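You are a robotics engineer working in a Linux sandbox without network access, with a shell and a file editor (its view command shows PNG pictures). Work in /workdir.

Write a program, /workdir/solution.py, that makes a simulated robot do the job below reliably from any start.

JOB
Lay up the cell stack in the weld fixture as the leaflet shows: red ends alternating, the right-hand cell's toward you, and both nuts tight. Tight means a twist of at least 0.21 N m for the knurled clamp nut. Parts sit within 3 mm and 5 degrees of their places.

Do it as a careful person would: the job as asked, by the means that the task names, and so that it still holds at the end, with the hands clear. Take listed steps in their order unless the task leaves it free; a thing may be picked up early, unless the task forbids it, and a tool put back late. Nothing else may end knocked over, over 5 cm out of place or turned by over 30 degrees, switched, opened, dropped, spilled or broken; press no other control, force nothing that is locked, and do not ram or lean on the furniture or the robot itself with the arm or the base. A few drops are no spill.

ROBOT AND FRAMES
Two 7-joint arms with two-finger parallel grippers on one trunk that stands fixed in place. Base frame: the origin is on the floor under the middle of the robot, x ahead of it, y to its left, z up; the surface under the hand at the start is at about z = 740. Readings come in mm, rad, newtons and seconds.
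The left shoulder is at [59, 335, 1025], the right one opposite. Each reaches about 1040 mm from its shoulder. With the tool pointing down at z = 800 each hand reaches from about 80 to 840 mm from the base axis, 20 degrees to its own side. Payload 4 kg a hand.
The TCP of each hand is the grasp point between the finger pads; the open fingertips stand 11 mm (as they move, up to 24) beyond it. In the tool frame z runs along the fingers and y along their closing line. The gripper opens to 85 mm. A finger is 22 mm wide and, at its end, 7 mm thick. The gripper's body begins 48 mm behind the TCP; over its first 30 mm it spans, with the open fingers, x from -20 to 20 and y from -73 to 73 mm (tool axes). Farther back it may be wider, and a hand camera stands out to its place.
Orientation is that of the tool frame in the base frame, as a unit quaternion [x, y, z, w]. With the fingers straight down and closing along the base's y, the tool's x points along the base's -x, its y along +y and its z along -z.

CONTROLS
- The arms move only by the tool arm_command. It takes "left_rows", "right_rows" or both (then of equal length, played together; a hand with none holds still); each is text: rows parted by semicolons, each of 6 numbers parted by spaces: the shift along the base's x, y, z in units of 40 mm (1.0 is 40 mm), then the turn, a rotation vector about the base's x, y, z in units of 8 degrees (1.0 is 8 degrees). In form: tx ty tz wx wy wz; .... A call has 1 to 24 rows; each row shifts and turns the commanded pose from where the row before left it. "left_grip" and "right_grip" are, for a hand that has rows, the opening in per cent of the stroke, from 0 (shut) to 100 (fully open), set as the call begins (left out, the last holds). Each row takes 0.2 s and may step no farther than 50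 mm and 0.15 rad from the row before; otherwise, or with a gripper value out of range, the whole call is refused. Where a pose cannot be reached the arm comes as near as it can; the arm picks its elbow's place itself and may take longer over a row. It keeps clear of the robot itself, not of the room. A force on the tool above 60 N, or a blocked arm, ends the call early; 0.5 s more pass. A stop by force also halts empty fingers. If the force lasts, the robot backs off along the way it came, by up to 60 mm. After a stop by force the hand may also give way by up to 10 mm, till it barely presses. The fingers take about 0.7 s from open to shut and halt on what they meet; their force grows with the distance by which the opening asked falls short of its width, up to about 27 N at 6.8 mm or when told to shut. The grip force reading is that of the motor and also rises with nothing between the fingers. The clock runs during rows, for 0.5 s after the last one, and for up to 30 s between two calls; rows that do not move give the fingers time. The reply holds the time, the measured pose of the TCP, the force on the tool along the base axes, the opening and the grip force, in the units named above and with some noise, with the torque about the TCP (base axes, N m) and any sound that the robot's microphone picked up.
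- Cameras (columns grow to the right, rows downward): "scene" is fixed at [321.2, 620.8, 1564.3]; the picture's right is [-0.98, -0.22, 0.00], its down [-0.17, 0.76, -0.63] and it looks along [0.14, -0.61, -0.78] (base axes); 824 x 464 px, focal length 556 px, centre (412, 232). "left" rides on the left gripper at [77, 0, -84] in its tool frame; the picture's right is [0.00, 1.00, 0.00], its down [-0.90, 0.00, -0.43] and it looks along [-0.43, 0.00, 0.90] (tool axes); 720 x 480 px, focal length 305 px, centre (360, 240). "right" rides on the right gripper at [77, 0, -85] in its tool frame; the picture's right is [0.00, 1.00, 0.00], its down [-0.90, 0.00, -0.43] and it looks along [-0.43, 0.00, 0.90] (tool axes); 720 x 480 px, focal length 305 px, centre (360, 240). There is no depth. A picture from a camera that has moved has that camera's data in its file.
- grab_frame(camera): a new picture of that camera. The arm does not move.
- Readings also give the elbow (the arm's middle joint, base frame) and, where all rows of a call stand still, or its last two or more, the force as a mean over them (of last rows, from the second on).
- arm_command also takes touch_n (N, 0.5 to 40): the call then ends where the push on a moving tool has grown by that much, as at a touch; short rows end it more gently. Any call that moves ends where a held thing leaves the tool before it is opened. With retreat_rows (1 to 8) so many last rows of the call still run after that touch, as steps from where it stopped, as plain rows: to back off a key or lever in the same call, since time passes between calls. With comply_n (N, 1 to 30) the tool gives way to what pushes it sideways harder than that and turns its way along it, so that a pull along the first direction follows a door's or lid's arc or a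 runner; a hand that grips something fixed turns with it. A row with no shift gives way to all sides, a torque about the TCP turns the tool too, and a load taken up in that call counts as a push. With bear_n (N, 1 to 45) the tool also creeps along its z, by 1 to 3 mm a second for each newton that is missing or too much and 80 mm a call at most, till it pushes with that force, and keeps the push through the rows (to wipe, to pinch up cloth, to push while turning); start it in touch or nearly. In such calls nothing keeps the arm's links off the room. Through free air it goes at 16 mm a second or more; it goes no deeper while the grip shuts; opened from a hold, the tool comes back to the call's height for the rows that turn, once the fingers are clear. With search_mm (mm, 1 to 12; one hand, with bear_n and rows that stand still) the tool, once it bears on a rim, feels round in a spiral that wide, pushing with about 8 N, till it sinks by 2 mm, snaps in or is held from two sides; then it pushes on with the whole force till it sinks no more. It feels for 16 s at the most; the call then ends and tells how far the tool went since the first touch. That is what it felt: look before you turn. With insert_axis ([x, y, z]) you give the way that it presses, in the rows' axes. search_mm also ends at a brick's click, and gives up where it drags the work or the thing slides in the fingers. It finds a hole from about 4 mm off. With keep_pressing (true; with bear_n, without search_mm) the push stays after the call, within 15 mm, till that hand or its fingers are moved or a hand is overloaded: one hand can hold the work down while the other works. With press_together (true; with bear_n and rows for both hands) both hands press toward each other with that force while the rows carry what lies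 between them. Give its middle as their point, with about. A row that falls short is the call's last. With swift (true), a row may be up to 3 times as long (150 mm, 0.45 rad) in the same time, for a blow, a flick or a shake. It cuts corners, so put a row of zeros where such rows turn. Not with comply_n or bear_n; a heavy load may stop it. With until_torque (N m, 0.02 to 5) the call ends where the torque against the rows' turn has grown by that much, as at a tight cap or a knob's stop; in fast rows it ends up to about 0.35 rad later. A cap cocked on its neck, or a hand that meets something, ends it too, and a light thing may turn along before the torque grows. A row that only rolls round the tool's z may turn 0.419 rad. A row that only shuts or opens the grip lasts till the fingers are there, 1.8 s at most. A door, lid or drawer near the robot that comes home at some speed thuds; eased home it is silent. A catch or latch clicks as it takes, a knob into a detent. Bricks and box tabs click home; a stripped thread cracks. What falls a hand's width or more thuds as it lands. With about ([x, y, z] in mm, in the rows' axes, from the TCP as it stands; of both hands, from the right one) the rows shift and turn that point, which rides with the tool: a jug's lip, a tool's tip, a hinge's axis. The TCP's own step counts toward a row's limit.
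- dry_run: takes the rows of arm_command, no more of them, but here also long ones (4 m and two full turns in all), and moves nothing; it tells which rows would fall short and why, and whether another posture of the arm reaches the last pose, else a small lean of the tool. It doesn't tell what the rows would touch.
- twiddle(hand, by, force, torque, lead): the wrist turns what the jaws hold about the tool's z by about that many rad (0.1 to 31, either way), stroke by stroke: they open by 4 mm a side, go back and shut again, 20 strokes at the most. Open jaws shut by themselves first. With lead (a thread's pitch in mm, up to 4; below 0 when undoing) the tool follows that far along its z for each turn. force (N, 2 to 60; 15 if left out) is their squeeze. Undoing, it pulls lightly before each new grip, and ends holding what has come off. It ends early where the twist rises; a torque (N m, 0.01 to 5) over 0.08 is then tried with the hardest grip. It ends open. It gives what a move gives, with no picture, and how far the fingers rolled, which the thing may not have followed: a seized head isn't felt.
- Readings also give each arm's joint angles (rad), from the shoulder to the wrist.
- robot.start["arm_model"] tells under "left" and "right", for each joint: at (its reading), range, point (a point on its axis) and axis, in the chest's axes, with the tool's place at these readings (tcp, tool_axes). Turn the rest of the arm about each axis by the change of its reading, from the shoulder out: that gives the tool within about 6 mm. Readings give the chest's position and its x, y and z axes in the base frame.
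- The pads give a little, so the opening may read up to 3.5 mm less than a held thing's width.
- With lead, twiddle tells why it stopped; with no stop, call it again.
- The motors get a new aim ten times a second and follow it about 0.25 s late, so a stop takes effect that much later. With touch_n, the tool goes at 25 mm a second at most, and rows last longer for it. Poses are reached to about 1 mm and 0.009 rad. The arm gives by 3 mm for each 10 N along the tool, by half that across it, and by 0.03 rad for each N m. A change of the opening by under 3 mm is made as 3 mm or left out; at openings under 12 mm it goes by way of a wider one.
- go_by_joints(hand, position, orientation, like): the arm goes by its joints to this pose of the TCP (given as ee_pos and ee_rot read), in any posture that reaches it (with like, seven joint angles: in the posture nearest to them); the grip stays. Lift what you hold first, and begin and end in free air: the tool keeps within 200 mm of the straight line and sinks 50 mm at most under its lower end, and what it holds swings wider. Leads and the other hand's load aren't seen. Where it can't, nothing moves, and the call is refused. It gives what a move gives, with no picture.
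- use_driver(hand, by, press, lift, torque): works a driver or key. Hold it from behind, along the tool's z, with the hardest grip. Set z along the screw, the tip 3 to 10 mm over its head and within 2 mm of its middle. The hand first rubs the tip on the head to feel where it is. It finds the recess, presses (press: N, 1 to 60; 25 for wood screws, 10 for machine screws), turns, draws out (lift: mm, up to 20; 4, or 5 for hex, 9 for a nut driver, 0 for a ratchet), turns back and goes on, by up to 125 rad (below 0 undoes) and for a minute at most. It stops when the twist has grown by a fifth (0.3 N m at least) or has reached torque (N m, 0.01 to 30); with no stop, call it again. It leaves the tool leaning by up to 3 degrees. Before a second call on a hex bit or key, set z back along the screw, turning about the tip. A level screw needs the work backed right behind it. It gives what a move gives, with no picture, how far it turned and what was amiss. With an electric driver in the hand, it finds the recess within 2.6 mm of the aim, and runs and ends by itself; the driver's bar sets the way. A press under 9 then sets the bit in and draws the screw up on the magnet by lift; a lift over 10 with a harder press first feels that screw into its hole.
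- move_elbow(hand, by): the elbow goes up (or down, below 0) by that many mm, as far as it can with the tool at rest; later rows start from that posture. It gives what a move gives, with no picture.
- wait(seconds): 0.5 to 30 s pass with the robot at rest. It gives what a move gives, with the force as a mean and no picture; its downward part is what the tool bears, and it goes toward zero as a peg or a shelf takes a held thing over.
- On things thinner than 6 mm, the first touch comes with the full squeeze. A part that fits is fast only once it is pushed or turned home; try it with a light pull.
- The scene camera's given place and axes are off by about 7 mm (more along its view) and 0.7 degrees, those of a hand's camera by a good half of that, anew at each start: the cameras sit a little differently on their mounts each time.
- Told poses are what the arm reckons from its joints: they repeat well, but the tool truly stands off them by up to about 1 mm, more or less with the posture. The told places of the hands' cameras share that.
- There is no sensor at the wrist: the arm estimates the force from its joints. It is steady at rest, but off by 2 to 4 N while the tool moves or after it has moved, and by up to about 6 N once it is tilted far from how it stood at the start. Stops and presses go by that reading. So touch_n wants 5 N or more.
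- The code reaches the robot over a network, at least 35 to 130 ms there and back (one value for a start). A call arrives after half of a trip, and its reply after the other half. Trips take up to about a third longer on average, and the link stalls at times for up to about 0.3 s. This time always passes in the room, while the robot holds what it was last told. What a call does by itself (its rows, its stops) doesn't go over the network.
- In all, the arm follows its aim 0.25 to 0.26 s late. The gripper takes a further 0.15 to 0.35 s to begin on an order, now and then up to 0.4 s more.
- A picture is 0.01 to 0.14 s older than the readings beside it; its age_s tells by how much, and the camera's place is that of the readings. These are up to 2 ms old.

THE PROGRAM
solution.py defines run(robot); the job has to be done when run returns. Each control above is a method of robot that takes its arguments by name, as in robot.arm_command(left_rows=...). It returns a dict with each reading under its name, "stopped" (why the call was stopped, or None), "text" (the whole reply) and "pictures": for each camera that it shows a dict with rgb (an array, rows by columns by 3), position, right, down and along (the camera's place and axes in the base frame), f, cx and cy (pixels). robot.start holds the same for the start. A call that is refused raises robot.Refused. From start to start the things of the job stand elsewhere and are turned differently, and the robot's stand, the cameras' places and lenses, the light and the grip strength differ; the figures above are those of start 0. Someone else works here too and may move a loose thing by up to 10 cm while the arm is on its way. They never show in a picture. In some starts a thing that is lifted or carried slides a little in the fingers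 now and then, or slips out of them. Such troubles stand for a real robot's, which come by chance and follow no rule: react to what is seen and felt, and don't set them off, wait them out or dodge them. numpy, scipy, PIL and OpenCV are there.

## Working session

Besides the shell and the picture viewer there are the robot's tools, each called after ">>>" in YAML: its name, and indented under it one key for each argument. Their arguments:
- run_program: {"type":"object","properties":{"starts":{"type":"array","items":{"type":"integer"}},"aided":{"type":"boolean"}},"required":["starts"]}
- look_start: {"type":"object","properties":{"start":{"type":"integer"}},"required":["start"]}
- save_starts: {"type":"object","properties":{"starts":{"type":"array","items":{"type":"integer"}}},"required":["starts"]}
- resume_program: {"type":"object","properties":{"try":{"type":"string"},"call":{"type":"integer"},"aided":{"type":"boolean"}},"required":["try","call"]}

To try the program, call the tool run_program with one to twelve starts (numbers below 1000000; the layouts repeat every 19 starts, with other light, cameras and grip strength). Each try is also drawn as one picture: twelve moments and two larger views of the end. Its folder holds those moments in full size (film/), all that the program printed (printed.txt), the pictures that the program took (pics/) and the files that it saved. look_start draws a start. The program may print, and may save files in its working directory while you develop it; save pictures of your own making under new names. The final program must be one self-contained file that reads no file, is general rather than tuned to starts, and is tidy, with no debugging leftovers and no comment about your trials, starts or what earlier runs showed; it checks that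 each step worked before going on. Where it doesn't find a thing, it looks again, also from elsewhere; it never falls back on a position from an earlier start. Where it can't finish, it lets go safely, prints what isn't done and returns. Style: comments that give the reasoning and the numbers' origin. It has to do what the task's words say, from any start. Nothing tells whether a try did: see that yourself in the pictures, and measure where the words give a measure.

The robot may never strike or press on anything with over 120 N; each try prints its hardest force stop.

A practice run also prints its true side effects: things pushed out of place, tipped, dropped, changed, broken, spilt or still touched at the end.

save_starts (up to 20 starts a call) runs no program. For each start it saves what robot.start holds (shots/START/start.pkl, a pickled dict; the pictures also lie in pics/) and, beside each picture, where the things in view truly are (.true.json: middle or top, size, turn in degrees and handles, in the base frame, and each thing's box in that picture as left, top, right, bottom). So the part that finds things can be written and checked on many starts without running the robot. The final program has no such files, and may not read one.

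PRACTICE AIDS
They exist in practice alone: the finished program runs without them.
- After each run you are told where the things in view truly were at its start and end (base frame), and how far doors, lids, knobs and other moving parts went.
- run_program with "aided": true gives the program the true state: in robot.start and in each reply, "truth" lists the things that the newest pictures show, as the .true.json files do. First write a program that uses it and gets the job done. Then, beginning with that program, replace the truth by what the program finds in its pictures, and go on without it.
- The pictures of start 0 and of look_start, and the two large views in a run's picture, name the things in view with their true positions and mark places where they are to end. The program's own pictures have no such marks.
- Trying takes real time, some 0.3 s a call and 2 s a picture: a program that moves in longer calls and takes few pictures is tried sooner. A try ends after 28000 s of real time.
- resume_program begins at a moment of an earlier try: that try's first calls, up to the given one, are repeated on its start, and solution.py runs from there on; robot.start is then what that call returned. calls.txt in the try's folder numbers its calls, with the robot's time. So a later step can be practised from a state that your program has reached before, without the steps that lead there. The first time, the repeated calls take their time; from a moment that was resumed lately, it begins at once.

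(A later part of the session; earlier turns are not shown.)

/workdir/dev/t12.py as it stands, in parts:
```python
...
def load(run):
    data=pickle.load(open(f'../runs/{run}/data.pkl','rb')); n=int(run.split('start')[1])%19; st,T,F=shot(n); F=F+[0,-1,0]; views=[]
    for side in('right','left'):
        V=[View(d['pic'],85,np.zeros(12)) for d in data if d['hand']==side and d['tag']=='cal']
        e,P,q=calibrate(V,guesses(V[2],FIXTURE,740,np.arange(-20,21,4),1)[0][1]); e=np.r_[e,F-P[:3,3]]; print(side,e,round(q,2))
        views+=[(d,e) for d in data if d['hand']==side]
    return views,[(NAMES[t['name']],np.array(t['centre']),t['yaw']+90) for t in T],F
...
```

```bash
cd /workdir/dev; cat p90_dbg.py; cat t40.py; ls ../runs/033_start49; cat ../runs/033_start49/printed.txt | tail -20
```

```text
import pickle, sys, time  # dbg
np.set_printoptions(precision=2, suppress=True, linewidth=200)
CALLS = [0, 0.0]
LOG, FITS, NOTES, PICS = [], [], [], [0, None]
def log(*a):
    if LOG: print('[%d %.0fs]' % tuple(CALLS), *a, file=LOG[0], flush=True)
    else: print('[%d %.0fs]' % tuple(CALLS), *a)
_i0, _c0, _s0 = View.__init__, View.correct, settle
def _vinit(s, p, w, e): s.raw = (dict({k: v for k, v in p.items() if k != 'rgb'}, n=p.get('n', PICS[0])), w); s.truth = PICS[1]; _i0(s, p, w, e)
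def _vcorr(s, e): s.err = np.array(e); _c0(s, e)
View.__init__, View.correct = _vinit, _vcorr
def settle(views, kind, T, spread, reach, others=(), about=None):
    out = _s0(views, kind, T, spread, reach, others, about); f = sys._getframe(1)
    while f.f_code.co_name in ('best_fit', 'refit', '<listcomp>', '<genexpr>'): f = f.f_back
    if LOG and f.f_code.co_name != 'sightings':
        FITS.append(dict(call=CALLS[0], by=f.f_code.co_name, views=[(*v.raw, v.err) for v in views], kind=kind.name, T=T, out=out[0], score=out[1], others=[(getattr(k, 'name', ''), P) for k, P in others], about=about, spread=spread, reach=reach))
    return out
def true_near(truth, kind, T):
    c = carry(T, (0, 0, (kind.height if kind is not CELL else 95) / 2))
    some = [t for t in (truth['things'] if isinstance(truth, dict) else truth or []) if kind.name in t['name']]
    t = min(some, key=lambda t: norm(t['centre'] - c), default=None)
    return (t['centre'] - c, t['tilt'], t['yaw']) if t and norm(t['centre'] - c) < 25 else None
def true_all(truth, kind): return [(t['centre'], t['tilt'], t['yaw']) for t in (truth['things'] if isinstance(truth, dict) else truth or []) if kind.name in t['name']]
def note(tag, move, view, **more):
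    g, T = move.grasp, move.thing.pose
    NOTES.append(dict(tag=tag, call=CALLS[0], kind=g.kind.name, grasp=gshow(g), frame=g.frame, T=T, view=(*view.raw, view.err), truth=view.truth, **more))
    T = more.get('out', T); t = true_near(view.truth, g.kind, T)
    if t: log('  TRUTH', tag, 'off', (T @ g.frame)[:3, :3].T @ t[0], 'tilt', t[1], 'mine %.1f' % tilt_of(T))
def gshow(g): return '%s side %s w %.0f depth %.1f lean %d' % (g.use, np.round([*g.side[:3, 3], *Rotation.from_matrix(g.side[:3, :3]).as_rotvec(degrees=True)]).astype(int), g.width, g.depth, g.lean)
def show(T): return '(%.2f %.2f %.2f | %.2f %.2f %.2f)' % (*T[:3, 3], *Rotation.from_matrix(T[:3, :3]).as_euler('ZYX', degrees=True)[::-1])
class Recorder:
    def __init__(self, robot):
        self.robot, self.start, self.tape, self.t0 = robot, robot.start, [], time.time()
        self.tape.append(('start', {}, self.thin(robot.start)))
        if type(robot).__name__ != 'Replay': LOG.append(open('log.txt', 'w'))
    def thin(self, r):
        r = dict(r)
        if r.get('pictures'): r['pictures'] = {c: {k: v for k, v in p.items() if k != 'rgb'} for c, p in r['pictures'].items()}
        return r
    def __getattr__(self, name):
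        f = getattr(self.robot, name)
        if name == 'Refused': return f
        def call(**kw):
            try: r = f(**kw)
            except self.robot.Refused as e:
                self.tape.append((name, kw, str(e))); log('REFUSED', name, str(e)[:300]); raise
            self.tape.append((name, kw, self.thin(r))); CALLS[0] += 1; CALLS[1] = r.get('t', CALLS[1])
            if r.get('pictures'): PICS[:] = PICS[0] + 1, r.get('truth')
            extra = [l for l in r['text'].splitlines() if 'sound' in l.lower() or 'heard' in l.lower() or 'microph' in l.lower()]
            if extra or (r.get('stopped') and 'touch_n' not in kw): log('   !!', name, r.get('stopped'), extra)
            return r
        return call
    def save(self):
        if type(self.robot).__name__ != 'Replay': pickle.dump(self.tape, open('tape.pkl', 'wb')); pickle.dump(FITS, open('fits.pkl', 'wb')); pickle.dump(NOTES, open('notes.pkl', 'wb'))
        log('real time', round(time.time() - self.t0), 'cpu', round(time.process_time()))
def state_of(job):
    things = job.bench.things
    return dict(things=[(t.kind.name, t.pose, t.loose) for t in things], bare=np.packbits(job.bench.bare),
                hands=[(h.errors, h.told_error, h.far_x, h.aim) for h in job.hands], busy=job.hands.index(job.busy),
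                places=[things.index(p.move.thing) if p.move else None for p in job.places], call=CALLS[0], lost={k.name: v for k, v in job.bench.lost.items()})
def snapshot(job):
    if type(job.robot.robot).__name__ != 'Replay' and not job.busy.load:
        SNAPS[CALLS[0]] = state_of(job); pickle.dump(SNAPS, open('snaps.pkl', 'wb'))
SNAPS = {}
def restore(job, s):
    kinds = {k.name: k for k in (*PARTS, *RACKS, FIXTURE, LEAFLET)}
    for name, T, loose, *_ in s['things']:
        job.bench.things.append(Thing(kinds[name], T, loose))
    job.bench.bare = np.unpackbits(s['bare'])[:job.bench.bare.size].reshape(job.bench.bare.shape).astype(bool)
    for h, v in zip(job.hands, s['hands']): h.errors, h.told_error, h.far_x, h.aim = v
    job.busy, job.fixture = job.hands[s['busy']], job.bench.of(FIXTURE)[0]
    for p, i in zip(job.places, s['places']):
        if i is not None:
            t = job.bench.things[i]; h = job.hands[0]; g = min(GRASPS[p.kind], key=lambda g: g.cost + strain(h, t.pose @ g.pose, p.kind))
            p.move = Move(0, h, g, t, shifted(min(p.seats(job.fixture.pose), key=lambda T: norm(turn_of(inv(T) @ t.pose))), p.thread * Z), p)
    for t in [t for t in job.bench.things if t.fallen]: job.bench.forget(t)
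    for r, at in zip(RACKS, ((45.6, -260.2, 0), (35.4, 270, 0))):
        if not job.bench.of(r): job.bench.things.append(Thing(r, job.fixture.pose @ pose(at), False))
    job.bench.lost.update({kinds[k]: v if isinstance(v, list) else [v] for k, v in s.get('lost', {}).items() if len(v)})
    job.survey = lambda: None
VERBOSE = False
# offline planner test on fallen poses
from replay import *
import sys
def job_of(run,snap=None):
    S=pickle.load(open(f'/workdir/runs/{run}/snaps.pkl','rb')); s=S[min(k for k in S if k>=(snap or 0))]
    class R: start=pickle.load(open(f'/workdir/runs/{run}/tape.pkl','rb'))[0][2]
    job=Job(R); restore(job,s); return job
def rest_on_floor(kind,T,z=740): return shifted(T,(z-bounds(solids([(kind,T)]))[0][:,2].min())*Z)
def report(job,thing,tag=''):
    t=time.time(); p=Planner(job.hands,job.bench,thing); place=next(q for q in job.places if q.kind is thing.kind and not q.move); t1=time.time()
    d=p.direct(place); i=p.indirect(place); m=min(d+i,key=lambda m:m.cost,default=None)
    print(tag,thing.kind.name[:9],show(inv(job.fixture.pose)@thing.pose@pose((0,0,thing.kind.height/2))),'picks',len(p.picks),'direct',len(d),'ind',len(i),'t %.1f %.1f'%(t1-t,time.time()-t1),
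          '' if m is None else ('%s %.1f %s %s'%(m.hand.side,m.cost,'relay' if m.relay else 'direct' if m.place else 'stage',gshow(m.grasp))))
    return m
if __name__=='__main__':
    job=job_of('020_start4'); F=job.fixture.pose; rng=np.random.default_rng(1)
    for t in job.bench.things: print(t.kind.name,show(inv(F)@t.pose))
    for kind,rests in ((SEPARATOR,[pose(roll=90)]),(PLATE,[pose(roll=90)]),(CELL,[pose(roll=90)]),(NUT,[pose(roll=90)]),(RED_LUG,[pose(roll=100),pose(pitch=101)]),(BRIDGE,[pose(pitch=90),pose(roll=180),pose(roll=133)])):
        thing=job.bench.loose(kind)[0]; old=thing.pose
        for rest in rests:
          for n in range(4):
            for _ in range(500):
                T=rest_on_floor(kind,F@pose((rng.uniform(-200,50),rng.uniform(-300,300),0),rng.uniform(0,360))@rest@pose((0,0,-kind.height/2)))
                if gap(solids([(kind,T)]),solids(job.bench.others(thing)))>10: break
            thing.pose=T; report(job,thing)
        thing.pose=old
calls.txt
film
film.png
fits.pkl
log.txt
notes.pkl
pics
printed.txt
snaps.pkl
solution.py
tape.pkl
Trouble: the cell slipped out of the fingers
Trouble: the right arm fell short of its aim
Trouble: the right arm fell short of its aim
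Trouble: the left arm fell short of its aim
Trouble: the left arm fell short of its aim
Trouble: the right arm fell short of its aim
Trouble: the right arm fell short of its aim
Trouble: the left arm fell short of its aim
Trouble: the left arm fell short of its aim
Giving up: a step could not be finished
Not in place: cell 3 from the right, cell 1 from the right, cell 2 from the right, cell 4 from the right, carrier, left nut, right nut, far left bridge, far right bridge, near bridge, black lug, red lug
```

```bash
cd /workdir/dev; sed -n 262,280p p70*.py; grep -n "def make_gripper" -A22 p30*.py; grep -n "def make_fingers" -A14 p30*.py; cat cv.py
```

```text
        self.hands, self.bench, self.kind = hands, bench, thing.kind
        self.thing = thing if shift is None else Thing(thing.kind, shifted(thing.pose, shift))      # as it would lie after a push
        self.fixture = bench.of(FIXTURE)[0].pose
        self.obstacles = solids(bench.others(thing))
        self.picks = pick_costs(hands, bench, self.thing, self.obstacles) if thing.loose else {}
        self.lifts = {hold: cost for hold, cost in self.picks.items() if hold[1].use != 'raise'}

    def is_free(self, place):
        """Whether no other thing has fallen into a place or across the way to it."""
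        way = solids([(self.kind, shifted(place.seats(self.fixture)[0], z * Z)) for z in (0, place.entry)])
        return all(gap(way, solids([(thing.kind, thing.pose)])) > 0
                   for thing in self.bench.things if thing.fallen and thing is not self.thing)

    def direct(self, place):
        """To its place in one go, with no more turning on the way than is needed."""
        return [Move(self.picks[hand, grasp] + cost + abs(turn) / 150, hand, grasp, self.thing, T, place)
                for (hand, grasp), ways in place_costs(self.picks, place, self.fixture, self.obstacles).items() if self.is_free(place)
                for cost, T in ways for turn in [hand.numbers(T @ grasp.pose)[5] - hand.numbers(self.thing.pose @ grasp.pick)[5]]]

245:def make_gripper(width):
246-    """The fingers with the gripper's body, the camera and the wrist."""
247-    shape = make_fingers(width)
248-    shape.solid((-55, -45, -130), (45, 45, -80))
249-    shape.solid((60, -25, -125), (102, 25, -80))
250-    shape.solid((-55, -55, -310), (88, 55, -125))
251-    return shape
252-
253-
254-def make_open_pads():
255-    """The edges of the open fingers that show their place to the hand's own camera."""
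256-    shape = Shape(1.0)
257-    for a in (-1, 1):
258-        shape.edge((-11, a * 42.55, -24), (-11, a * 42.55, 8), -a * Y, -a * Y)
259-        shape.edge((-8, a * 42.55, 11), (8, a * 42.55, 11), -a * Y, -a * Y)
260-        shape.edge((11, a * 43.9, -26.5), (11, a * 48.8, -26.5), X, X)
261-        for y in (43.9, 48.8):
262-            shape.edge((11, a * y, -26.5), (11, a * y, 7), X, X)
263-    return shape
230:def make_fingers(width):
231-    """The fingers and their links at an opening, in the tool frame."""
232-    shape, tip, half = Shape(2.0), fingertip(width), width / 2
233-    shape.solid((-20, -40, -90), (20, 40, -52))
234-    for a in (-1, 1):
235-        for half_x, y0, y1, z0, z1 in ((11, half, half + 7.5, tip - 7, tip),
236-                                       (11, half, half + 12, tip - 41, tip - 7),
237-                                       (13.5, half, half + 21, tip - 46, tip - 41),
238-                                       (13.5, half, half + 31, tip - 62, tip - 46),
239-                                       (18, half / 2, 62 + width / 7, -100, tip - 58)):
240-            shape.solid((-half_x, a * y0, z0), (half_x, a * y1, z1))
241-    return shape
242-
243-
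244-@functools.lru_cache(64)
# python3 cv.py run cols scale call... : pictures taken at (or just before) these calls of my log
from replay import *
import sys
run=sys.argv[1]; A,S=all_views(run); ims=[]
for c in map(int,sys.argv[4:]):
    n=max(k for k in A if A[k][4]<=c); v=get_view(A,n); im=np.ascontiguousarray(np.clip(v.image,0,255).astype(np.uint8)[::-1,::-1]); cv2.putText(im,'%d %s'%(A[n][4],A[n][0]),(5,20),0,.7,(255,255,0),2); ims.append(im)
save('../v/m.png',grid(ims,int(sys.argv[2]),float(sys.argv[3])))
```

```bash
cd /workdir/dev; cat > /tmp/a.py <<'E'
import pickle,sys
t=pickle.load(open(f'/workdir/runs/{sys.argv[1]}/tape.pkl','rb'))
for c in map(int,sys.argv[2:]):
    n,kw,r=t[c]; print(c,n,{k:(v[-120:] if isinstance(v,str) else v) for k,v in kw.items()}); print('   ',r['text'].replace('\n',' | ')[:900] if isinstance(r,dict) else r)
E
cp /tmp/a.py tx.py; python3 tx.py 033_start49 328 444 553 554
```

```text
328 arm_command {'right_rows': '-0.269431 -0.055060 -0.000681 -0.000000 -0.000000 0.000000;-0.269431 -0.055060 -0.000681 0.000000 0.000000 0.000000'}
    t: 804.0 | left_ee_pos: [450.9, 479.6, 1081.2] | left_ee_rot: [0.708, -0.706, 0.002, -0.003] | left_wrist_force: [2.0, -1.0, -1.6] | left_ft_torque: [0.18, 0.03, 0.14] | left_width: 84.8 | left_finger_force: 0.0 | left_joint angles: [0.016, 0.265, 0.518, 1.466, -0.133, 1.44, 2.072] | left_elbow: [173.1, 333.9, 1430.0] | right_ee_pos: [620.4, 208.0, 865.3] | right_ee_rot: [-0.586, 0.389, -0.389, 0.595] | right_wrist_force: [8.0, -0.8, 20.9] | right_ft_torque: [0.31, -0.29, -0.27] | right_width: 38.4 | right_finger_force: 0.1 | right_joint angles: [1.693, 2.058, 1.721, 1.599, 0.021, -0.272, 2.606] | right_elbow: [27.9, 38.0, 822.0] | right joints allow a turn about the tool's z of: [6.283, 0.0] | chest position: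 [-0.1, -0.1, 1024.8] | chest axes: [[1.0, 0.0, 0.0003], [0.0, 1.0, 0.0002], [-0.0003, -0.0002, 1.0]]
444 arm_command {'left_rows': '0 0.000000;0.000000 0.000000 -0.511447 0.000000 0.000000 0.000000;0.000000 0.000000 -0.255723 0.000000 0.000000 0.000000'}
    t: 1229.0 | left_ee_pos: [611.7, 223.7, 873.5] | left_ee_rot: [0.501, 0.464, 0.504, 0.529] | left_wrist_force: [-3.0, 0.9, 18.4] | left_ft_torque: [-0.04, 0.48, -0.03] | left_width: 36.8 | left_finger_force: 0.0 | left_joint angles: [1.367, 2.079, 1.243, 2.342, -0.585, -1.079, 3.035] | left_elbow: [143.9, -25.0, 814.9] | left hand out of reach, approached as far as the arm can: row 6 (row 6: the arm would meet the robot's body; short by 8.0 mm and 0.0 rad) | right_ee_pos: [451.0, -481.0, 1081.3] | right_ee_rot: [0.706, 0.708, 0.001, 0.003] | right_wrist_force: [-0.4, -0.7, -1.1] | right_ft_torque: [0.08, -0.05, -0.09] | right_width: 85.2 | right_finger_force: 0.1 | right_joint angles: [-0.494, 0.264, -0.168, 1.442, 0.045, 1.435, 1.901] | right_elbow: [153.1, -385.8, 1430.9] | left joints allow a turn about the tool's z of: [0.0, -6.283] | chest position: [-0.3, 0.0, 1024.8] | chest axes:
553 arm_command {'right_rows': '.000000;0.000000 0.000000 -0.510966 -0.000000 -0.000000 -0.000000;0.000000 0.000000 -0.255483 0.000000 0.000000 0.000000'}
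    t: 1610.4 | left_ee_pos: [450.7, 479.0, 1080.1] | left_ee_rot: [-0.707, 0.708, -0.001, 0.002] | left_wrist_force: [2.0, -1.0, -1.2] | left_ft_torque: [0.21, 0.36, 0.08] | left_width: 85.2 | left_finger_force: 0.1 | left_joint angles: [0.058, 0.272, 0.576, 1.468, -0.148, 1.443, 2.093] | left_elbow: [177.0, 330.1, 1429.0] | right_ee_pos: [626.6, 189.1, 870.2] | right_ee_rot: [-0.513, 0.445, -0.473, 0.561] | right_wrist_force: [-5.9, -2.4, 26.5] | right_ft_torque: [-0.19, 0.59, 0.22] | right_width: 34.8 | right_finger_force: 0.1 | right_joint angles: [1.054, 1.316, -0.012, 1.389, 2.224, 1.388, 1.908] | right_elbow: [266.0, 21.9, 1131.2] | right joints allow a turn about the tool's z of: [5.585, -1.396] | chest position: [-0.5, -0.3, 1024.7] | chest axes: [[1.0, 0.0, 0.0007], [0.0, 1.0, 0.0002], [-0.0007, -0.0002, 1.0]]
554 arm_command {'right_rows': '000 0.000000;0.000000 0.000000 0.501091 0.000000 0.000000 0.000000;0.000000 0.000000 0.250546 0.000000 0.000000 0.000000'}
    t: 1612.3 | left_ee_pos: [451.3, 479.2, 1079.6] | left_ee_rot: [-0.707, 0.708, -0.001, 0.002] | left_wrist_force: [1.2, -0.9, -0.9] | left_ft_torque: [0.22, 0.27, 0.06] | left_width: 85.2 | left_finger_force: 0.1 | left_joint angles: [0.058, 0.272, 0.576, 1.468, -0.148, 1.443, 2.093] | left_elbow: [177.0, 330.1, 1429.0] | right_ee_pos: [626.9, 185.6, 948.0] | right_ee_rot: [-0.52, 0.446, -0.473, 0.554] | right_wrist_force: [1.1, -0.5, 0.1] | right_ft_torque: [0.16, -0.11, 0.18] | right_width: 40.0 | right_finger_force: 0.0 | right_joint angles: [1.047, 1.134, -0.019, 1.492, 2.208, 1.328, 1.986] | right_elbow: [254.9, -2.2, 1203.1] | right joints allow a turn about the tool's z of: [5.76, -1.222] | chest position: [-0.1, -0.0, 1024.9] | chest axes: [[1.0, 0.0, 0.0], [0.0, 1.0, 0.0], [0.0, 0.0, 1.0]]
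```

View /workdir/runs/033_start49/film.png

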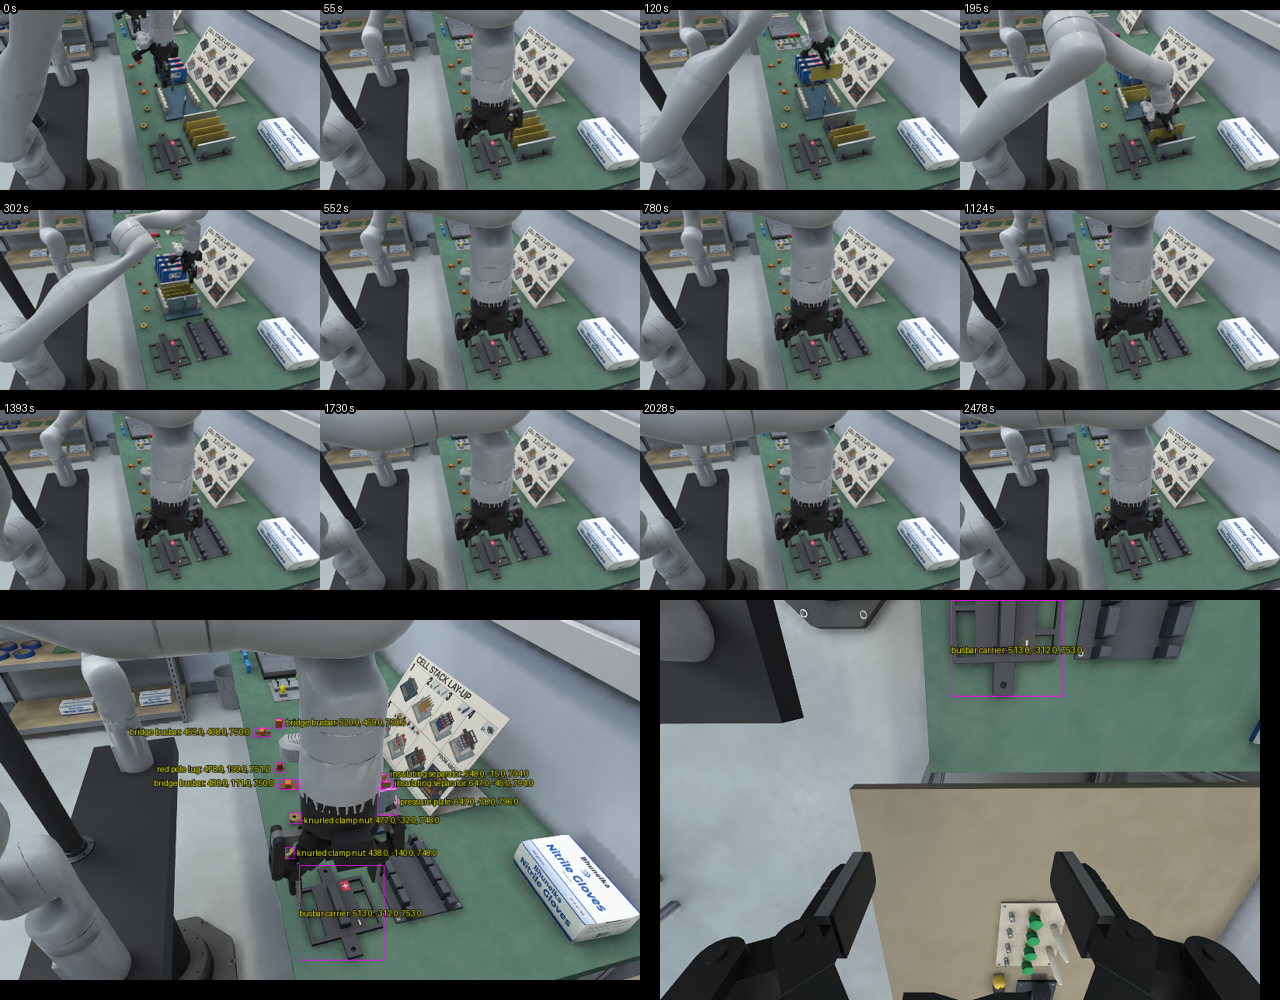

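```bash
cd /workdir/dev; cat p60*.py
```

```text
# ---------------------------------------------------------------- what is where

def settle(views, kind, T, spread, reach, others=(), about=None):
    """Fits a thing's pose to the edges that lie within so many mm of it in some pictures. spread
    tells how far it may shift and turn in the frame `about` (its top, unless given). Gives the
    pose and, for each picture, the share of its visible edges that are met."""
    about = T @ pose((0, 0, kind.height)) if about is None else about
    rest = inv(about) @ T
    pixels = max(3.0, reach * views[-1].f / norm(about[:3, 3] - views[-1].camera[:3, 3]))
    reaches = np.geomspace(pixels, 2, 2 + int(math.log2(pixels / 1.5)))
    x, met = fit(lambda x: [(view, kind, about @ nudge(x) @ rest, others) for view in views], spread, reaches)
    return about @ nudge(x) @ rest, np.array([m.sum() / (len(m) + 5) for m in met])


def calibrate(views, T):
    """From pictures of the fixture at about T, taken from three sides with the fingers open:
    the errors of camera and fingers, the fixture's pose, and how well the edges are met."""
    pads, unmasked = make_open_pads(), copy.copy(views[0])
    unmasked.open = np.ones_like(unmasked.open)

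    def scene(x, with_pads):
        for view in (*views, unmasked):
            view.correct(np.r_[x[:9], 0, 0, 0])
        return ([(view, FIXTURE, T @ nudge(x[9:]), ()) for view in views]
                + [(unmasked, pads, unmasked.tool, ())] * with_pads)

    # The fingers are so near that they only come within reach of the fit in its second part.
    spread = (4, 4, 6, 0.5, 0.5, 0.5, 0.7, 0.7, 0.7, 6, 6, 1, 0.1, 0.1, 3)
    x, _ = fit(lambda x: scene(x, False), spread, (14, 8, 4))
    x, met = fit(lambda x: scene(x, True), spread, (6, 3, 2), x)
    return x[:9], T @ nudge(x[9:]), min(m.sum() / (len(m) + 5) for m in met)


def loose_spread(kind):
    """Tall things may lean in or on a rack; low ones lie flat."""
    if kind.height > 50:
        return 5, 5, 4, 2.5, 1.5, 5
    return 4, 4, 1.5, 0.3, 0.3, 15 if kind.period else 1e-3


def known_spread(kind):
    """Once a thing has been measured from several sides, a single picture may move it along the
    bench but hardly up, nor pitch it."""
    return np.array(loose_spread(kind)) * (1, 1, 0.12, 1, 0.2, 1)


def best_fit(views, kind, starts, others, spread=loose_spread):
    """The best of the fits of a loose thing from some starting poses, and its score."""
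    fits = [settle(views, kind, T, spread(kind), 6, others) for T in starts]
    return max(((T, met.mean()) for T, met in fits), key=lambda one: one[1])


def turned_over(kind, T, axis):
    """The pose after half a turn about one of the thing's axes, through the middle of its bulk."""
    middle = pose(solids([(kind, np.eye(4))])[0][0])
    return T @ middle @ nudge([0, 0, 0, *180 * axis]) @ inv(middle)


def edge_match(view, kind, T, others=()):
    """The share of a thing's edges that are met, with a short edge counting like a long one."""
    edges = Edges(view, kind, T, 2, others)
    return edges.met(view, T) @ edges.weights / (edges.weights.sum() + 1)


def edges_met(views, kind, T, others):
    """The share of a thing's edge points that are met, over several pictures."""
    met = np.concatenate([Edges(view, kind, T, 2, others).met(view, T) for view in views])
    return met.sum() / (len(met) + 10)


def held_pose(view, kind, T, frame):
    """The pose of a thing between the fingers, which was at T unless it has slid. The pads leave
    it free to shift and to pitch in the x-z plane of `frame`, and a round thing to turn."""
    turn = 3 if kind in LUGS else 0.3
    about = T @ frame
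    kept = settle([view], kind, T, (0.7, 0.3, 0.7, 0.2, 0.4, turn), 1.2, (), about)[0]
    fits = [(edge_match(view, kind, kept) + 0.08, kept)]

    def slide(z, pitch, spread, reach, per_mm):
        start = about @ pose((0, 0, z), pitch=pitch)
        slid = settle([view], kind, start @ inv(frame), spread, reach, (), start)[0]
        change = inv(about) @ slid @ frame
        cost = per_mm * (norm(change[:3, 3]) + 2 * norm(turn_of(change)))
        fits.append((edge_match(view, kind, slid) - cost - (change[2, 3] > 0.5), slid))

    for z in (-2, -5, -8):
        slide(z, 0, (0.7, 0.3, 3, 0.2, 1, turn), 3, 0.005)
    # A right fit meets half of the edges or more. If none does, the thing has swung far.
    if max(score for score, _ in fits) < 0.35:
        for z, pitch in itertools.product((-2, -9, -16), range(-28, 29, 7)):
            slide(z, pitch, (3, 0.3, 4, 0.2, 4, turn), 5, 0.002)
    log('  held', ['%.2f' % s for s, _ in fits], show(inv(about) @ max(fits[1:], key=lambda one: one[0])[1] @ frame))  # dbg
    return max(fits, key=lambda one: one[0])[1]


def side_pose(view, kind, T, frame, fingers):
    """The same from a picture of the thing's side, in which it is found however far it has slid."""
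    fits = []
    for x, z, pitch in sorted(itertools.product((0, -12, 12), (0, -10, 10), range(-30, 31, 10)), key=norm):
        start = T @ frame @ pose((x, 0, z), pitch=pitch)
        slid, (edges,) = settle([view], kind, start @ inv(frame), (6, 1, 6, 0.3, 6, 0.3), 8, fingers, start)
        fits.append((edges, slid))
        if edges > 0.5:
            break
    log('  side', ' '.join('%.2f' % s for s, _ in fits))  # dbg
    edges, slid = max(fits, key=lambda one: one[0])
    return slid if edges > 0.3 else T


def sightings(view, kind, others):
    """Things of a kind in one picture, as (score, pose). True ones score 0.55 to 0.8 where they
    are seen well, look-alikes up to 0.4."""
    # Between two turns that are tried, the farthest patch moves by about 6 mm.
    radius = max(np.abs(points[:, :2]).max() for _, points in kind.patches)
    yaws = np.linspace(0, kind.period, max(1, math.ceil(kind.period * radius / 340)), endpoint=False)
    foot = BENCH_Z + RACK_FLOOR * {SEPARATOR: 1, PLATE: 1, CELL: 0.6}.get(kind, 0)      # a cell may be out of its rack
    found = []
    for _, T in guesses(view, kind, foot, yaws, kind.count + 2):
        # A lug's foot is nearly square, so colours can't tell its turn.
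        turns = (0, 45, 90, 135) if kind in (RED_LUG, BLACK_LUG) else (0,)
        T, edges = best_fit([view], kind, [T @ pose(yaw=turn) for turn in turns], others)
        found.append((edges * colour_at(view, kind, T), T))
    return found


class Thing:
    def __init__(self, kind, T, loose=True):
        self.kind, self.pose, self.loose = kind, T, loose
        self.views = []         # the pictures in which it was last measured closely

    @property
    def fallen(self):
        """Whether it is loose, and neither stands on the mat nor in or on the edge of a rack."""
        return self.loose and bool(tilt_of(self.pose) > 8 or self.pose[2, 3] > BENCH_Z + RACK_FLOOR + 5)

    @property
    def middle(self):
        return carry(self.pose, (0, 0, self.kind.height / 2))

    @property
    def top(self):
        return carry(self.pose, (0, 0, self.kind.height))

    @property
    def marks(self):
        """The points at which its colours are judged."""
        return carry(self.pose, np.concatenate([points for _, points in self.kind.patches]))


class Bench:
    """All that is known to stand on the bench, and where its mat has been seen bare."""

    GRID = np.stack(np.meshgrid(np.arange(150, 1050, 4.0), np.arange(-700, 700, 4.0), [BENCH_Z], indexing='ij'), -1)

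    def __init__(self):
        self.things = []
        self.lost = collections.defaultdict(list)       # for each kind, where some were missed
        self.snags = []         # tool poses at which moves began that failed
        self.bare = np.zeros(self.GRID.shape[:2], bool)

    def of(self, kind):
        return [thing for thing in self.things if thing.kind is kind]

    def loose(self, kind):
        return [thing for thing in self.of(kind) if thing.loose]

    def forget(self, thing):
        self.things.remove(thing)
        self.lost[thing.kind].append(np.r_[thing.middle[:2], BENCH_Z])

    def stir(self, thing):
        """When a thing is moved, the pictures of it and of what has fallen against it are out of date."""
        for other in self.things:
            if other is thing or other.fallen and gap(solids([(thing.kind, thing.pose)]), solids([(other.kind, other.pose)])) < 4:
                other.views = []

    def others(self, but=None):
        return [(thing.kind, thing.pose) for thing in self.things if thing is not but]

    def firm(self, kind):
        """The things that will not have given way when one of this kind fell on them."""
        return [(thing.kind, thing.pose) for thing in self.things
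                if thing.kind is not LEAFLET and not (thing.loose and thing.kind in SMALL and kind not in SMALL)]

    def snags_at(self, tool):
        """How often the fingers failed there along the same line; with the same turn and lean it counts double."""
        return sum(1 + (norm(turn_of(inv(snag) @ tool)) < 15) for snag in self.snags
                   if norm(snag[:3, 3] - tool[:3, 3]) < 15 and abs(snag[:3, 1] @ tool[:3, 1]) > 0.8)

    def is_ours(self, points):
        """Which points are on this station's part of the bench; the next one's things are left alone."""
        return (np.abs(carry(inv(self.of(FIXTURE)[0].pose), points)[..., :2] - (25, 30)) < (300, 580)).all(-1)

    def is_bare(self, points):
        """Which of these points lie over mat that has been seen."""
        index = np.round((points[..., :2] - self.GRID[0, 0, 0, :2]) / 4).astype(int)
        index = np.clip(index, 0, np.array(self.bare.shape) - 1)
        return self.bare[index[..., 0], index[..., 1]]

    def add_rack(self, rack, views):
        """Tries a rack wherever two or more things would stand in its slots."""
        starts = [pose((*thing.pose[:2, 3], BENCH_Z), yaw_of(thing.pose)) @ pose((0, -y, 0))
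                  for y, _, kind in rack.slots for thing in self.of(kind)]
        fits = []
        for n, T in enumerate(starts):
            if sum(norm(other[:3, 3] - T[:3, 3]) < 8 for other in starts[n:]) == 2:
                fits.append(settle(views, rack, T, (3, 2, 1e-3, 1e-3, 1e-3, 1), 4, self.others()))
        log('  rack', [(round(e.sum(), 1), show(inv(self.things[0].pose) @ T)) for T, e in fits])  # dbg
        if fits:
            self.things.append(Thing(rack, max(fits, key=lambda one: one[1].sum())[0], loose=False))

    def find_leaflet(self):
        """The leaflet stands where its foot best fills the gap in the mat behind the fixture."""
        def points(xs, ys):
            return np.array(list(itertools.product(xs, ys, [0])), float)

        places = carry(self.of(FIXTURE)[0].pose, points(range(120, 340, 4), range(-150, 150, 8)))
        inside = points((6, 40), range(-205, 206, 10))
        outside = np.r_[points([-4], range(-205, 206, 10)), points(range(5, 60, 5), (-222, 222))]
        fits = []
        for yaw in np.arange(-20, 20.1, 1.5):
            shares = [self.is_bare(places[:, None] + carry(pose(yaw=yaw), some)).mean(1) for some in (outside, inside)]
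            score = shares[0] - shares[1]
            fits.append((score.max(), yaw, score.argmax()))
        _, yaw, best = max(fits)
        self.things = [thing for thing in self.things if thing.kind is not LEAFLET]
        self.things.append(Thing(LEAFLET, pose(places[best], yaw), loose=False))

    def uncovered(self, view, thing):
        """Which of a thing's marks are not behind other things."""
        return ~np.any([shape.hides(carry(inv(T), view.camera[:3, 3]), carry(inv(T), thing.marks), 1.0)
                        for shape, T in self.others(thing)], 0)

    def judges(self, view, thing):
        """Whether a picture would have to show a thing well, if it is still there."""
        return view.looks_down_on(thing.top, 40) and (view.shows(thing.marks, 5) & self.uncovered(view, thing)).mean() > 0.9

    def refit(self, views, thing, spread=loose_spread):
        """A tall thing's foot is easily taken for an edge of its rack, so upright is tried too."""
        upright = pose(thing.top - thing.kind.height * Z, yaw_of(thing.pose))
        starts = [thing.pose, upright] if tilt_of(thing.pose) > 1 else [thing.pose]
        return best_fit(views, thing.kind, starts, self.others(thing), spread)

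    def check(self, views, thing, close=False):
        """Measures a thing that is within a few mm of where it was, or else forgets it. Unless the
        look is a close one, it has to be plainly gone for that, as a fallen thing may half hide it."""
        scores = []
        for view in views:
            T, edges = self.refit([view], thing, known_spread)
            scores.append(edges * colour_at(view, thing.kind, T, alone=True))
            if scores[-1] > 0.3:
                if close or norm(thing.top - carry(T, (0, 0, thing.kind.height))) > 3:
                    thing.pose = T
                return
        if close or max(scores, default=1) < 0.12:
            log('  FORGET', thing.kind.name, show(thing.pose), np.array(scores), close)  # dbg
            self.forget(thing)

    def seated(self, thing, seat, proud):
        """Measures a thing that should be at its seat, but may stand up to so many mm proud of it.
        The job allows 3 mm and 5 degrees; a nut has to be down to within its last turn. Only the
        top is in sight, so that is what counts."""
        kind, views = thing.kind, thing.views
        spread = (2, 1.5, 3, 1, 1.5, 3 if kind.period else 1e-3) if kind is not NUT else (0.5, 0.5, 3, 0.3, 0.3, 1e-3)
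        fits = [settle(views, kind, shifted(seat, z * Z), spread, 3, self.others(thing))
                for z in np.arange(0, min(proud, 30) + 1, 4)]
        T, edges = max(fits, key=lambda one: one[1].mean())
        miss = inv(seat) @ T
        score = edges.mean() * max(colour_at(view, kind, T, alone=True) for view in views)
        log('  seated', edges, round(score, 2), show(miss), np.array([f[1].mean() for f in fits]))  # dbg
        thing.pose = T
        if score < 0.25:
            self.forget(thing)
            return False
        return norm(carry(miss, kind.height * Z)[:2]) < 2.5 and norm(turn_of(miss)) < 4.5 and miss[2, 3] < (1.2 if kind is NUT else 2.5)

    def missing(self):
        return [kind for kind in PARTS if len(self.of(kind)) < kind.count]

    def take_in(self, views):
        """Brings the record of the standing things up to date from new pictures."""
        for view in views:
            points = self.GRID[:, :, 0]
            self.bare |= ((view.read(view.colour('bench'), view.project(points)) > 127)
                          & view.looks_down_on(points, 55))
        for thing in [thing for thing in self.things if thing.loose and not thing.fallen]:
            self.check([view for view in views if self.judges(view, thing)], thing)
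        known = len(self.things)
        for kind in self.missing():
            found = [one for view in views for one in sightings(view, kind, self.others())]
            for score, T in sorted(found, key=lambda one: -one[0]):
                if score > 0.48 and len(self.of(kind)) < kind.count and self.has_room(kind, T):
                    self.things.append(Thing(kind, T))
        # One picture leaves depth and lean rather open; several from different sides don't.
        for thing in self.things[known:]:
            some = [view for view in views if view.shows(thing.top) and view.looks_down_on(thing.top, 55)] or views
            thing.pose = self.refit(some, thing)[0]
            edges = edges_met(some, thing.kind, thing.pose, self.others(thing))
            log('  new', thing.kind.name, show(thing.pose), round(edges, 2))  # dbg
            # A nut on its head passes for an upright one, but one that is upright fits a quarter worse turned over.
            over = best_fit(some, NUT, [turned_over(NUT, thing.pose, X)], self.others(thing))[0] if thing.kind is NUT else None
            if edges < 0.35 or thing.fallen or over is not None and edges_met(some, NUT, over, self.others(thing)) > 0.92 * edges:
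                self.forget(thing)

    def has_room(self, kind, T):
        """A new thing can't be elsewhere, nor inside a known one, nor a second sighting of one."""
        top = carry(T, (0, 0, kind.height))
        return (self.is_ours(top) and all(norm(thing.top - top) > 20 for thing in self.of(kind))
                and gap(solids([(kind, T)]), solids(self.firm(kind))) > -5)
```

```bash
cd /workdir/dev; cat p65*.py; python3 cv.py 033_start49 2 0.7 193 195 197 199
```

```text
# ---------------------------------------------------------------- finding a thing that has fallen

MAT = Shape()
MAT.solid((-2000, -2000, 0), (2000, 2000, BENCH_Z))


class Clues:
    """What one picture says about a missing thing. A pixel of one of its colours counts 1 for
    it, but only 0.2 if what is known to be there has that colour too. Any other counts -1, save
    those of another missing thing. A steel plate also mirrors the fixture's floor and the
    separators. The leaflet shows all the parts, so it counts for none."""

    def __init__(self, view, kind, bench):
        grid = np.stack(np.meshgrid(*[np.arange(1, n, 3) for n in view.size]), -1)
        eye, rays = view.camera[:3, 3], view.rays(grid.reshape(-1, 2))
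        bare = bench.is_bare(view.on_plane(grid.reshape(-1, 2), BENCH_Z))
        depths = [np.where(bare, 1e4, 2e4), np.where(bare, 2e4, 1e4)]
        depths += [other.meets(carry(inv(T), eye), rays @ T[:3, :3], 1.5) for other, T in bench.others()]
        floor = depths[2] * rays[:, 2] < BENCH_Z + FLOOR + 1 - eye[2]       # the fixture is the first thing
        depths.insert(2, np.where(floor, depths[2], np.inf))
        owner, self.depth = (np.float32(one).reshape(grid.shape[:2]).repeat(3, 0).repeat(3, 1)[:view.size[1], :view.size[0]]
                             for one in (np.argmin(depths, 0), np.min(depths, 0)))
        known = np.zeros_like(view.open)
        # Where the mat has not been seen, there may be any dull thing.
        for n, names in enumerate([('bench',), ('grey', 'dark'), ('slate',)] + [
                other.colours + ('yellow',) * (other is PLATE) for other, _ in bench.others()]):
            known = np.where(owner == n, np.max([view.colour(name) for name in names], 0), known)
        printed = np.isin(owner, [n for n, thing in enumerate(bench.things, 3) if thing.kind is LEAFLET])
        self.depth[printed] = np.inf
        value = np.where(printed, 1, 2 - 0.8 * known / 255)
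        excused = [other.colours[0] for other in bench.missing() if other is not kind] + ['slate'] * (kind is PLATE)
        least = np.max([0 * view.open] + [view.colour(name) for name in excused], 0)
        mirrored = view.colour('yellow') * (kind is PLATE and SEPARATOR not in bench.missing())
        self.worth = np.float32([(np.maximum(cv2.add(view.colour(name), mirrored) * value, least) / 255 - 1) * view.open
                                 for name in kind.colours])
        self.obstacles = solids([(MAT, np.eye(4))] + bench.firm(kind))
        # As a picture, the clues show the thing's outline and little else.
        self.view = copy.copy(view)
        self.view.image = cv2.GaussianBlur(np.maximum(self.worth.max(0), 0.2) * 100, (0, 0), 1)[..., None].repeat(3, 2)

    def at(self, points, colours):
        """The worth of points that have the colours of these numbers; 0 where they are hidden."""
        view = self.view
        seen = points @ np.float32(view.back[:3, :3].T) + np.float32(view.back[:3, 3])
        column, row = ((seen[..., i] / np.maximum(seen[..., 2], 1) * view.f + view.centre[i] + 0.5).astype(np.int32) for i in (0, 1))
        shown = (column > 0) & (column < view.size[0]) & (row > 0) & (row < view.size[1])
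        column, row = column * shown, row * shown
        return self.worth[colours, row, column] * (shown & (seen[..., 2] < self.depth[row, column] + 4))


def cover(clues, kind, places, turns, strict):
    """For each pose (of the thing's middle), the worth of the picture area that its skin covers.
    What speaks against it, and how deep it is in the bench or in other things, counts so many times."""
    colours, points, normals = (np.array(part) for part in zip(*kind.skin))
    colours = np.array([kind.colours.index(name) for name in colours])
    skin = np.float32(points - kind.height / 2 * Z) @ np.float32(turns.inv().as_matrix()) + np.float32(places[:, None])
    middle, _, half = (part[0] for part in solids([(kind, pose(-kind.height / 2 * Z))]))
    bulk = places + turns.apply(middle), turns.inv().as_matrix(), np.tile(half, (len(places), 1))
    total = strict * np.minimum(gaps(bulk, clues[0].obstacles, -2) + 2, 0) / 400
    for one in clues:
        sight, worth = one.view.camera[:3, 3] - places, one.at(skin, colours)
        area = np.maximum(turns.inv().apply(sight) @ normals.T, 0) / np.linalg.norm(sight, axis=1, keepdims=True)
        total = total + (np.where(worth < 0, strict * worth, worth) * area).mean(1) / len(clues)
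    return total


def leaders(places, scores, count):
    """The numbers of the best few, of which no more than about a third are from one spot."""
    order = np.argsort(-scores)[:6 * count]
    near = np.linalg.norm(places[order, None] - places[order], axis=2) < 40
    return order[np.argsort(np.tril(near, -1).sum(1) > count / 3, kind='stable')[:count]]


def fallen_guesses(clues, kind, near, radius):
    """Poses of any tilt at which a thing covers the most clues, best first. They are climbed
    toward from many random ones, set where the pictures agree on one of its colours."""
    chance = np.random.default_rng(0)
    places = near + chance.uniform((-radius, -radius, 2), (radius, radius, 130), (int(4 * radius ** 2), 3))
    votes = np.max([sum(one.at(np.float32(places), n) for one in clues) for n in range(len(kind.colours))], 0)
    places = np.tile(places[np.argsort(-votes)[:300]], (20, 1))
    turns = Rotation.random(len(places), chance)
    scores, size = cover(clues, kind, places, turns, 0.5), max(np.abs(point).max() for _, point, _ in kind.skin)
    for count, strict in zip(np.geomspace(400, 20, 30).astype(int), np.geomspace(0.5, 3, 30)):
        # Each pose is replaced by the best of a family of its own, which lie at all sorts of distances.
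        family = leaders(places, scores, count)[:, None].repeat(2400 // count, 1)
        steps = np.geomspace(0.25, 0.005, family.size)[chance.permutation(family.size), None]
        steps[::family.shape[1]] = 0
        places = places[family.ravel()] + chance.normal(0, 0.7 * size, (family.size, 3)) * steps
        turns = Rotation.from_rotvec(chance.normal(0, 1, (family.size, 3)) * steps) * turns[family.ravel()]
        scores = cover(clues, kind, places, turns, strict)
        best = scores.reshape(family.shape).argmax(1) + np.arange(count) * family.shape[1]
        places, turns, scores = places[best], turns[best], scores[best]
    return [nudge([*places[n], *turns[n].as_rotvec(degrees=True)]) @ pose(-kind.height / 2 * Z) for n in leaders(places, scores, 10)]


def tumbled_fit(views, kind, T, reach, others):
    """Fits a thing that may lie any way. Gives its pose and the share of its edges that are met."""
    middle = T @ pose((0, 0, kind.height / 2))
    turn = reach * (1 if kind.height > 24 else 4)
    T, _ = settle(views, kind, T, (reach, reach, reach, turn, turn, turn if kind.period else 1e-3), reach, others, middle)
    return T, edges_met(views, kind, T, others)


def on_mat(kind, T):
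    return shifted(T, (BENCH_Z - bounds(solids([(kind, T)]))[0][:, 2].min()) * Z)


def laid_flat(kind, T):
    """The nearest pose in which a thing lies square on the mat."""
    middle, up = carry(T, kind.height / 2 * Z), max([*T[:3, :3].T, *-T[:3, :3].T], key=lambda axis: axis[2])
    return on_mat(kind, nudge([*middle, *Rotation.align_vectors([Z], [up])[0].as_rotvec(degrees=True)]) @ shifted(T, -middle))


def fallen_sighting(views, kind, bench, near, radius):
    """The likeliest sighting of a missing thing that may lie any way: its score, and the thing."""
    clues, fits = [Clues(view, kind, bench) for view in views], []
    middle, chance = pose(kind.height / 2 * Z), np.random.default_rng(0)

    def rate(start, reach):
        T, edges = tumbled_fit(views, kind, start, reach, bench.firm(kind))
        worth = cover(clues, kind, (T @ middle)[None, :3, 3], Rotation.from_matrix(T[None, :3, :3]), 1)[0]
        log('    ', round(edges, 2), round(worth, 2), bench.has_room(kind, T), show(T @ middle)) if VERBOSE else 0  # dbg
        fits.append((edges * max(worth, 0) ** 0.25 * (1 if bench.has_room(kind, T) else 0.4), T))
        fits.sort(key=lambda one: -one[0])

    for start in fallen_guesses(clues, kind, near, radius):
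        rate(start, 3)
        rate(tumbled_fit([one.view for one in clues], kind, start, kind.height / 7, bench.firm(kind))[0], 3)
    # Colours leave the pose rather open where they are those of the background, so edges have to tell.
    spot = carry(fits[0][1], middle[:3, 3])
    for (pitch, roll), yaw in itertools.product(kind.rests if kind in SMALL and fits[0][0] > 0.05 else (), range(0, 360, 24)):
        rate(on_mat(kind, pose(spot, yaw, pitch, roll) @ inv(middle)), 4)
    for _ in range(3):
        best = fits[0][1]
        for start in [best] + [turned_over(kind, best, axis) for axis in (X, Y, Z) if kind not in SHEETS]:
            rate(start, 3)
            rate(laid_flat(kind, start), 3 + kind.height / 20)
        if not 0.05 < fits[0][0] < 0.45:
            break
        for n in range(20):
            step = chance.normal(0, (*kind.height / np.array([5, 16, 12]), 8, 3, 3))
            rate(fits[n % 4][1] @ middle @ nudge(step) @ inv(middle), 3 + kind.height / 20)
    score, T = fits[0]
    # Sheets are the same either way up.
    thing = Thing(kind, turned_over(kind, T, X) if kind in SHEETS and T[2, 2] < 0 else T)
    thing.views = views
    return score, thing


def hunches(views, kind, bench):
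    """The three spots on the bench over which the pictures agree best on a missing thing's colour."""
    votes = np.zeros((3, *bench.bare.shape), np.float32)
    for view in views:
        clues = Clues(view, kind, bench)
        votes += [clues.at(np.float32(bench.GRID[:, :, 0] + z * Z), 0) for z in (10, 30, 60)]
    votes = cv2.GaussianBlur(np.maximum(votes.max(0), 0) * bench.is_ours(bench.GRID[:, :, 0]), (0, 0), kind.height / 25)
    for _ in range(3):
        spot = bench.GRID[np.unravel_index(votes.argmax(), votes.shape)][0]
        votes[np.linalg.norm(bench.GRID[:, :, 0] - spot, axis=2) < 120] = 0
        yield spot
```

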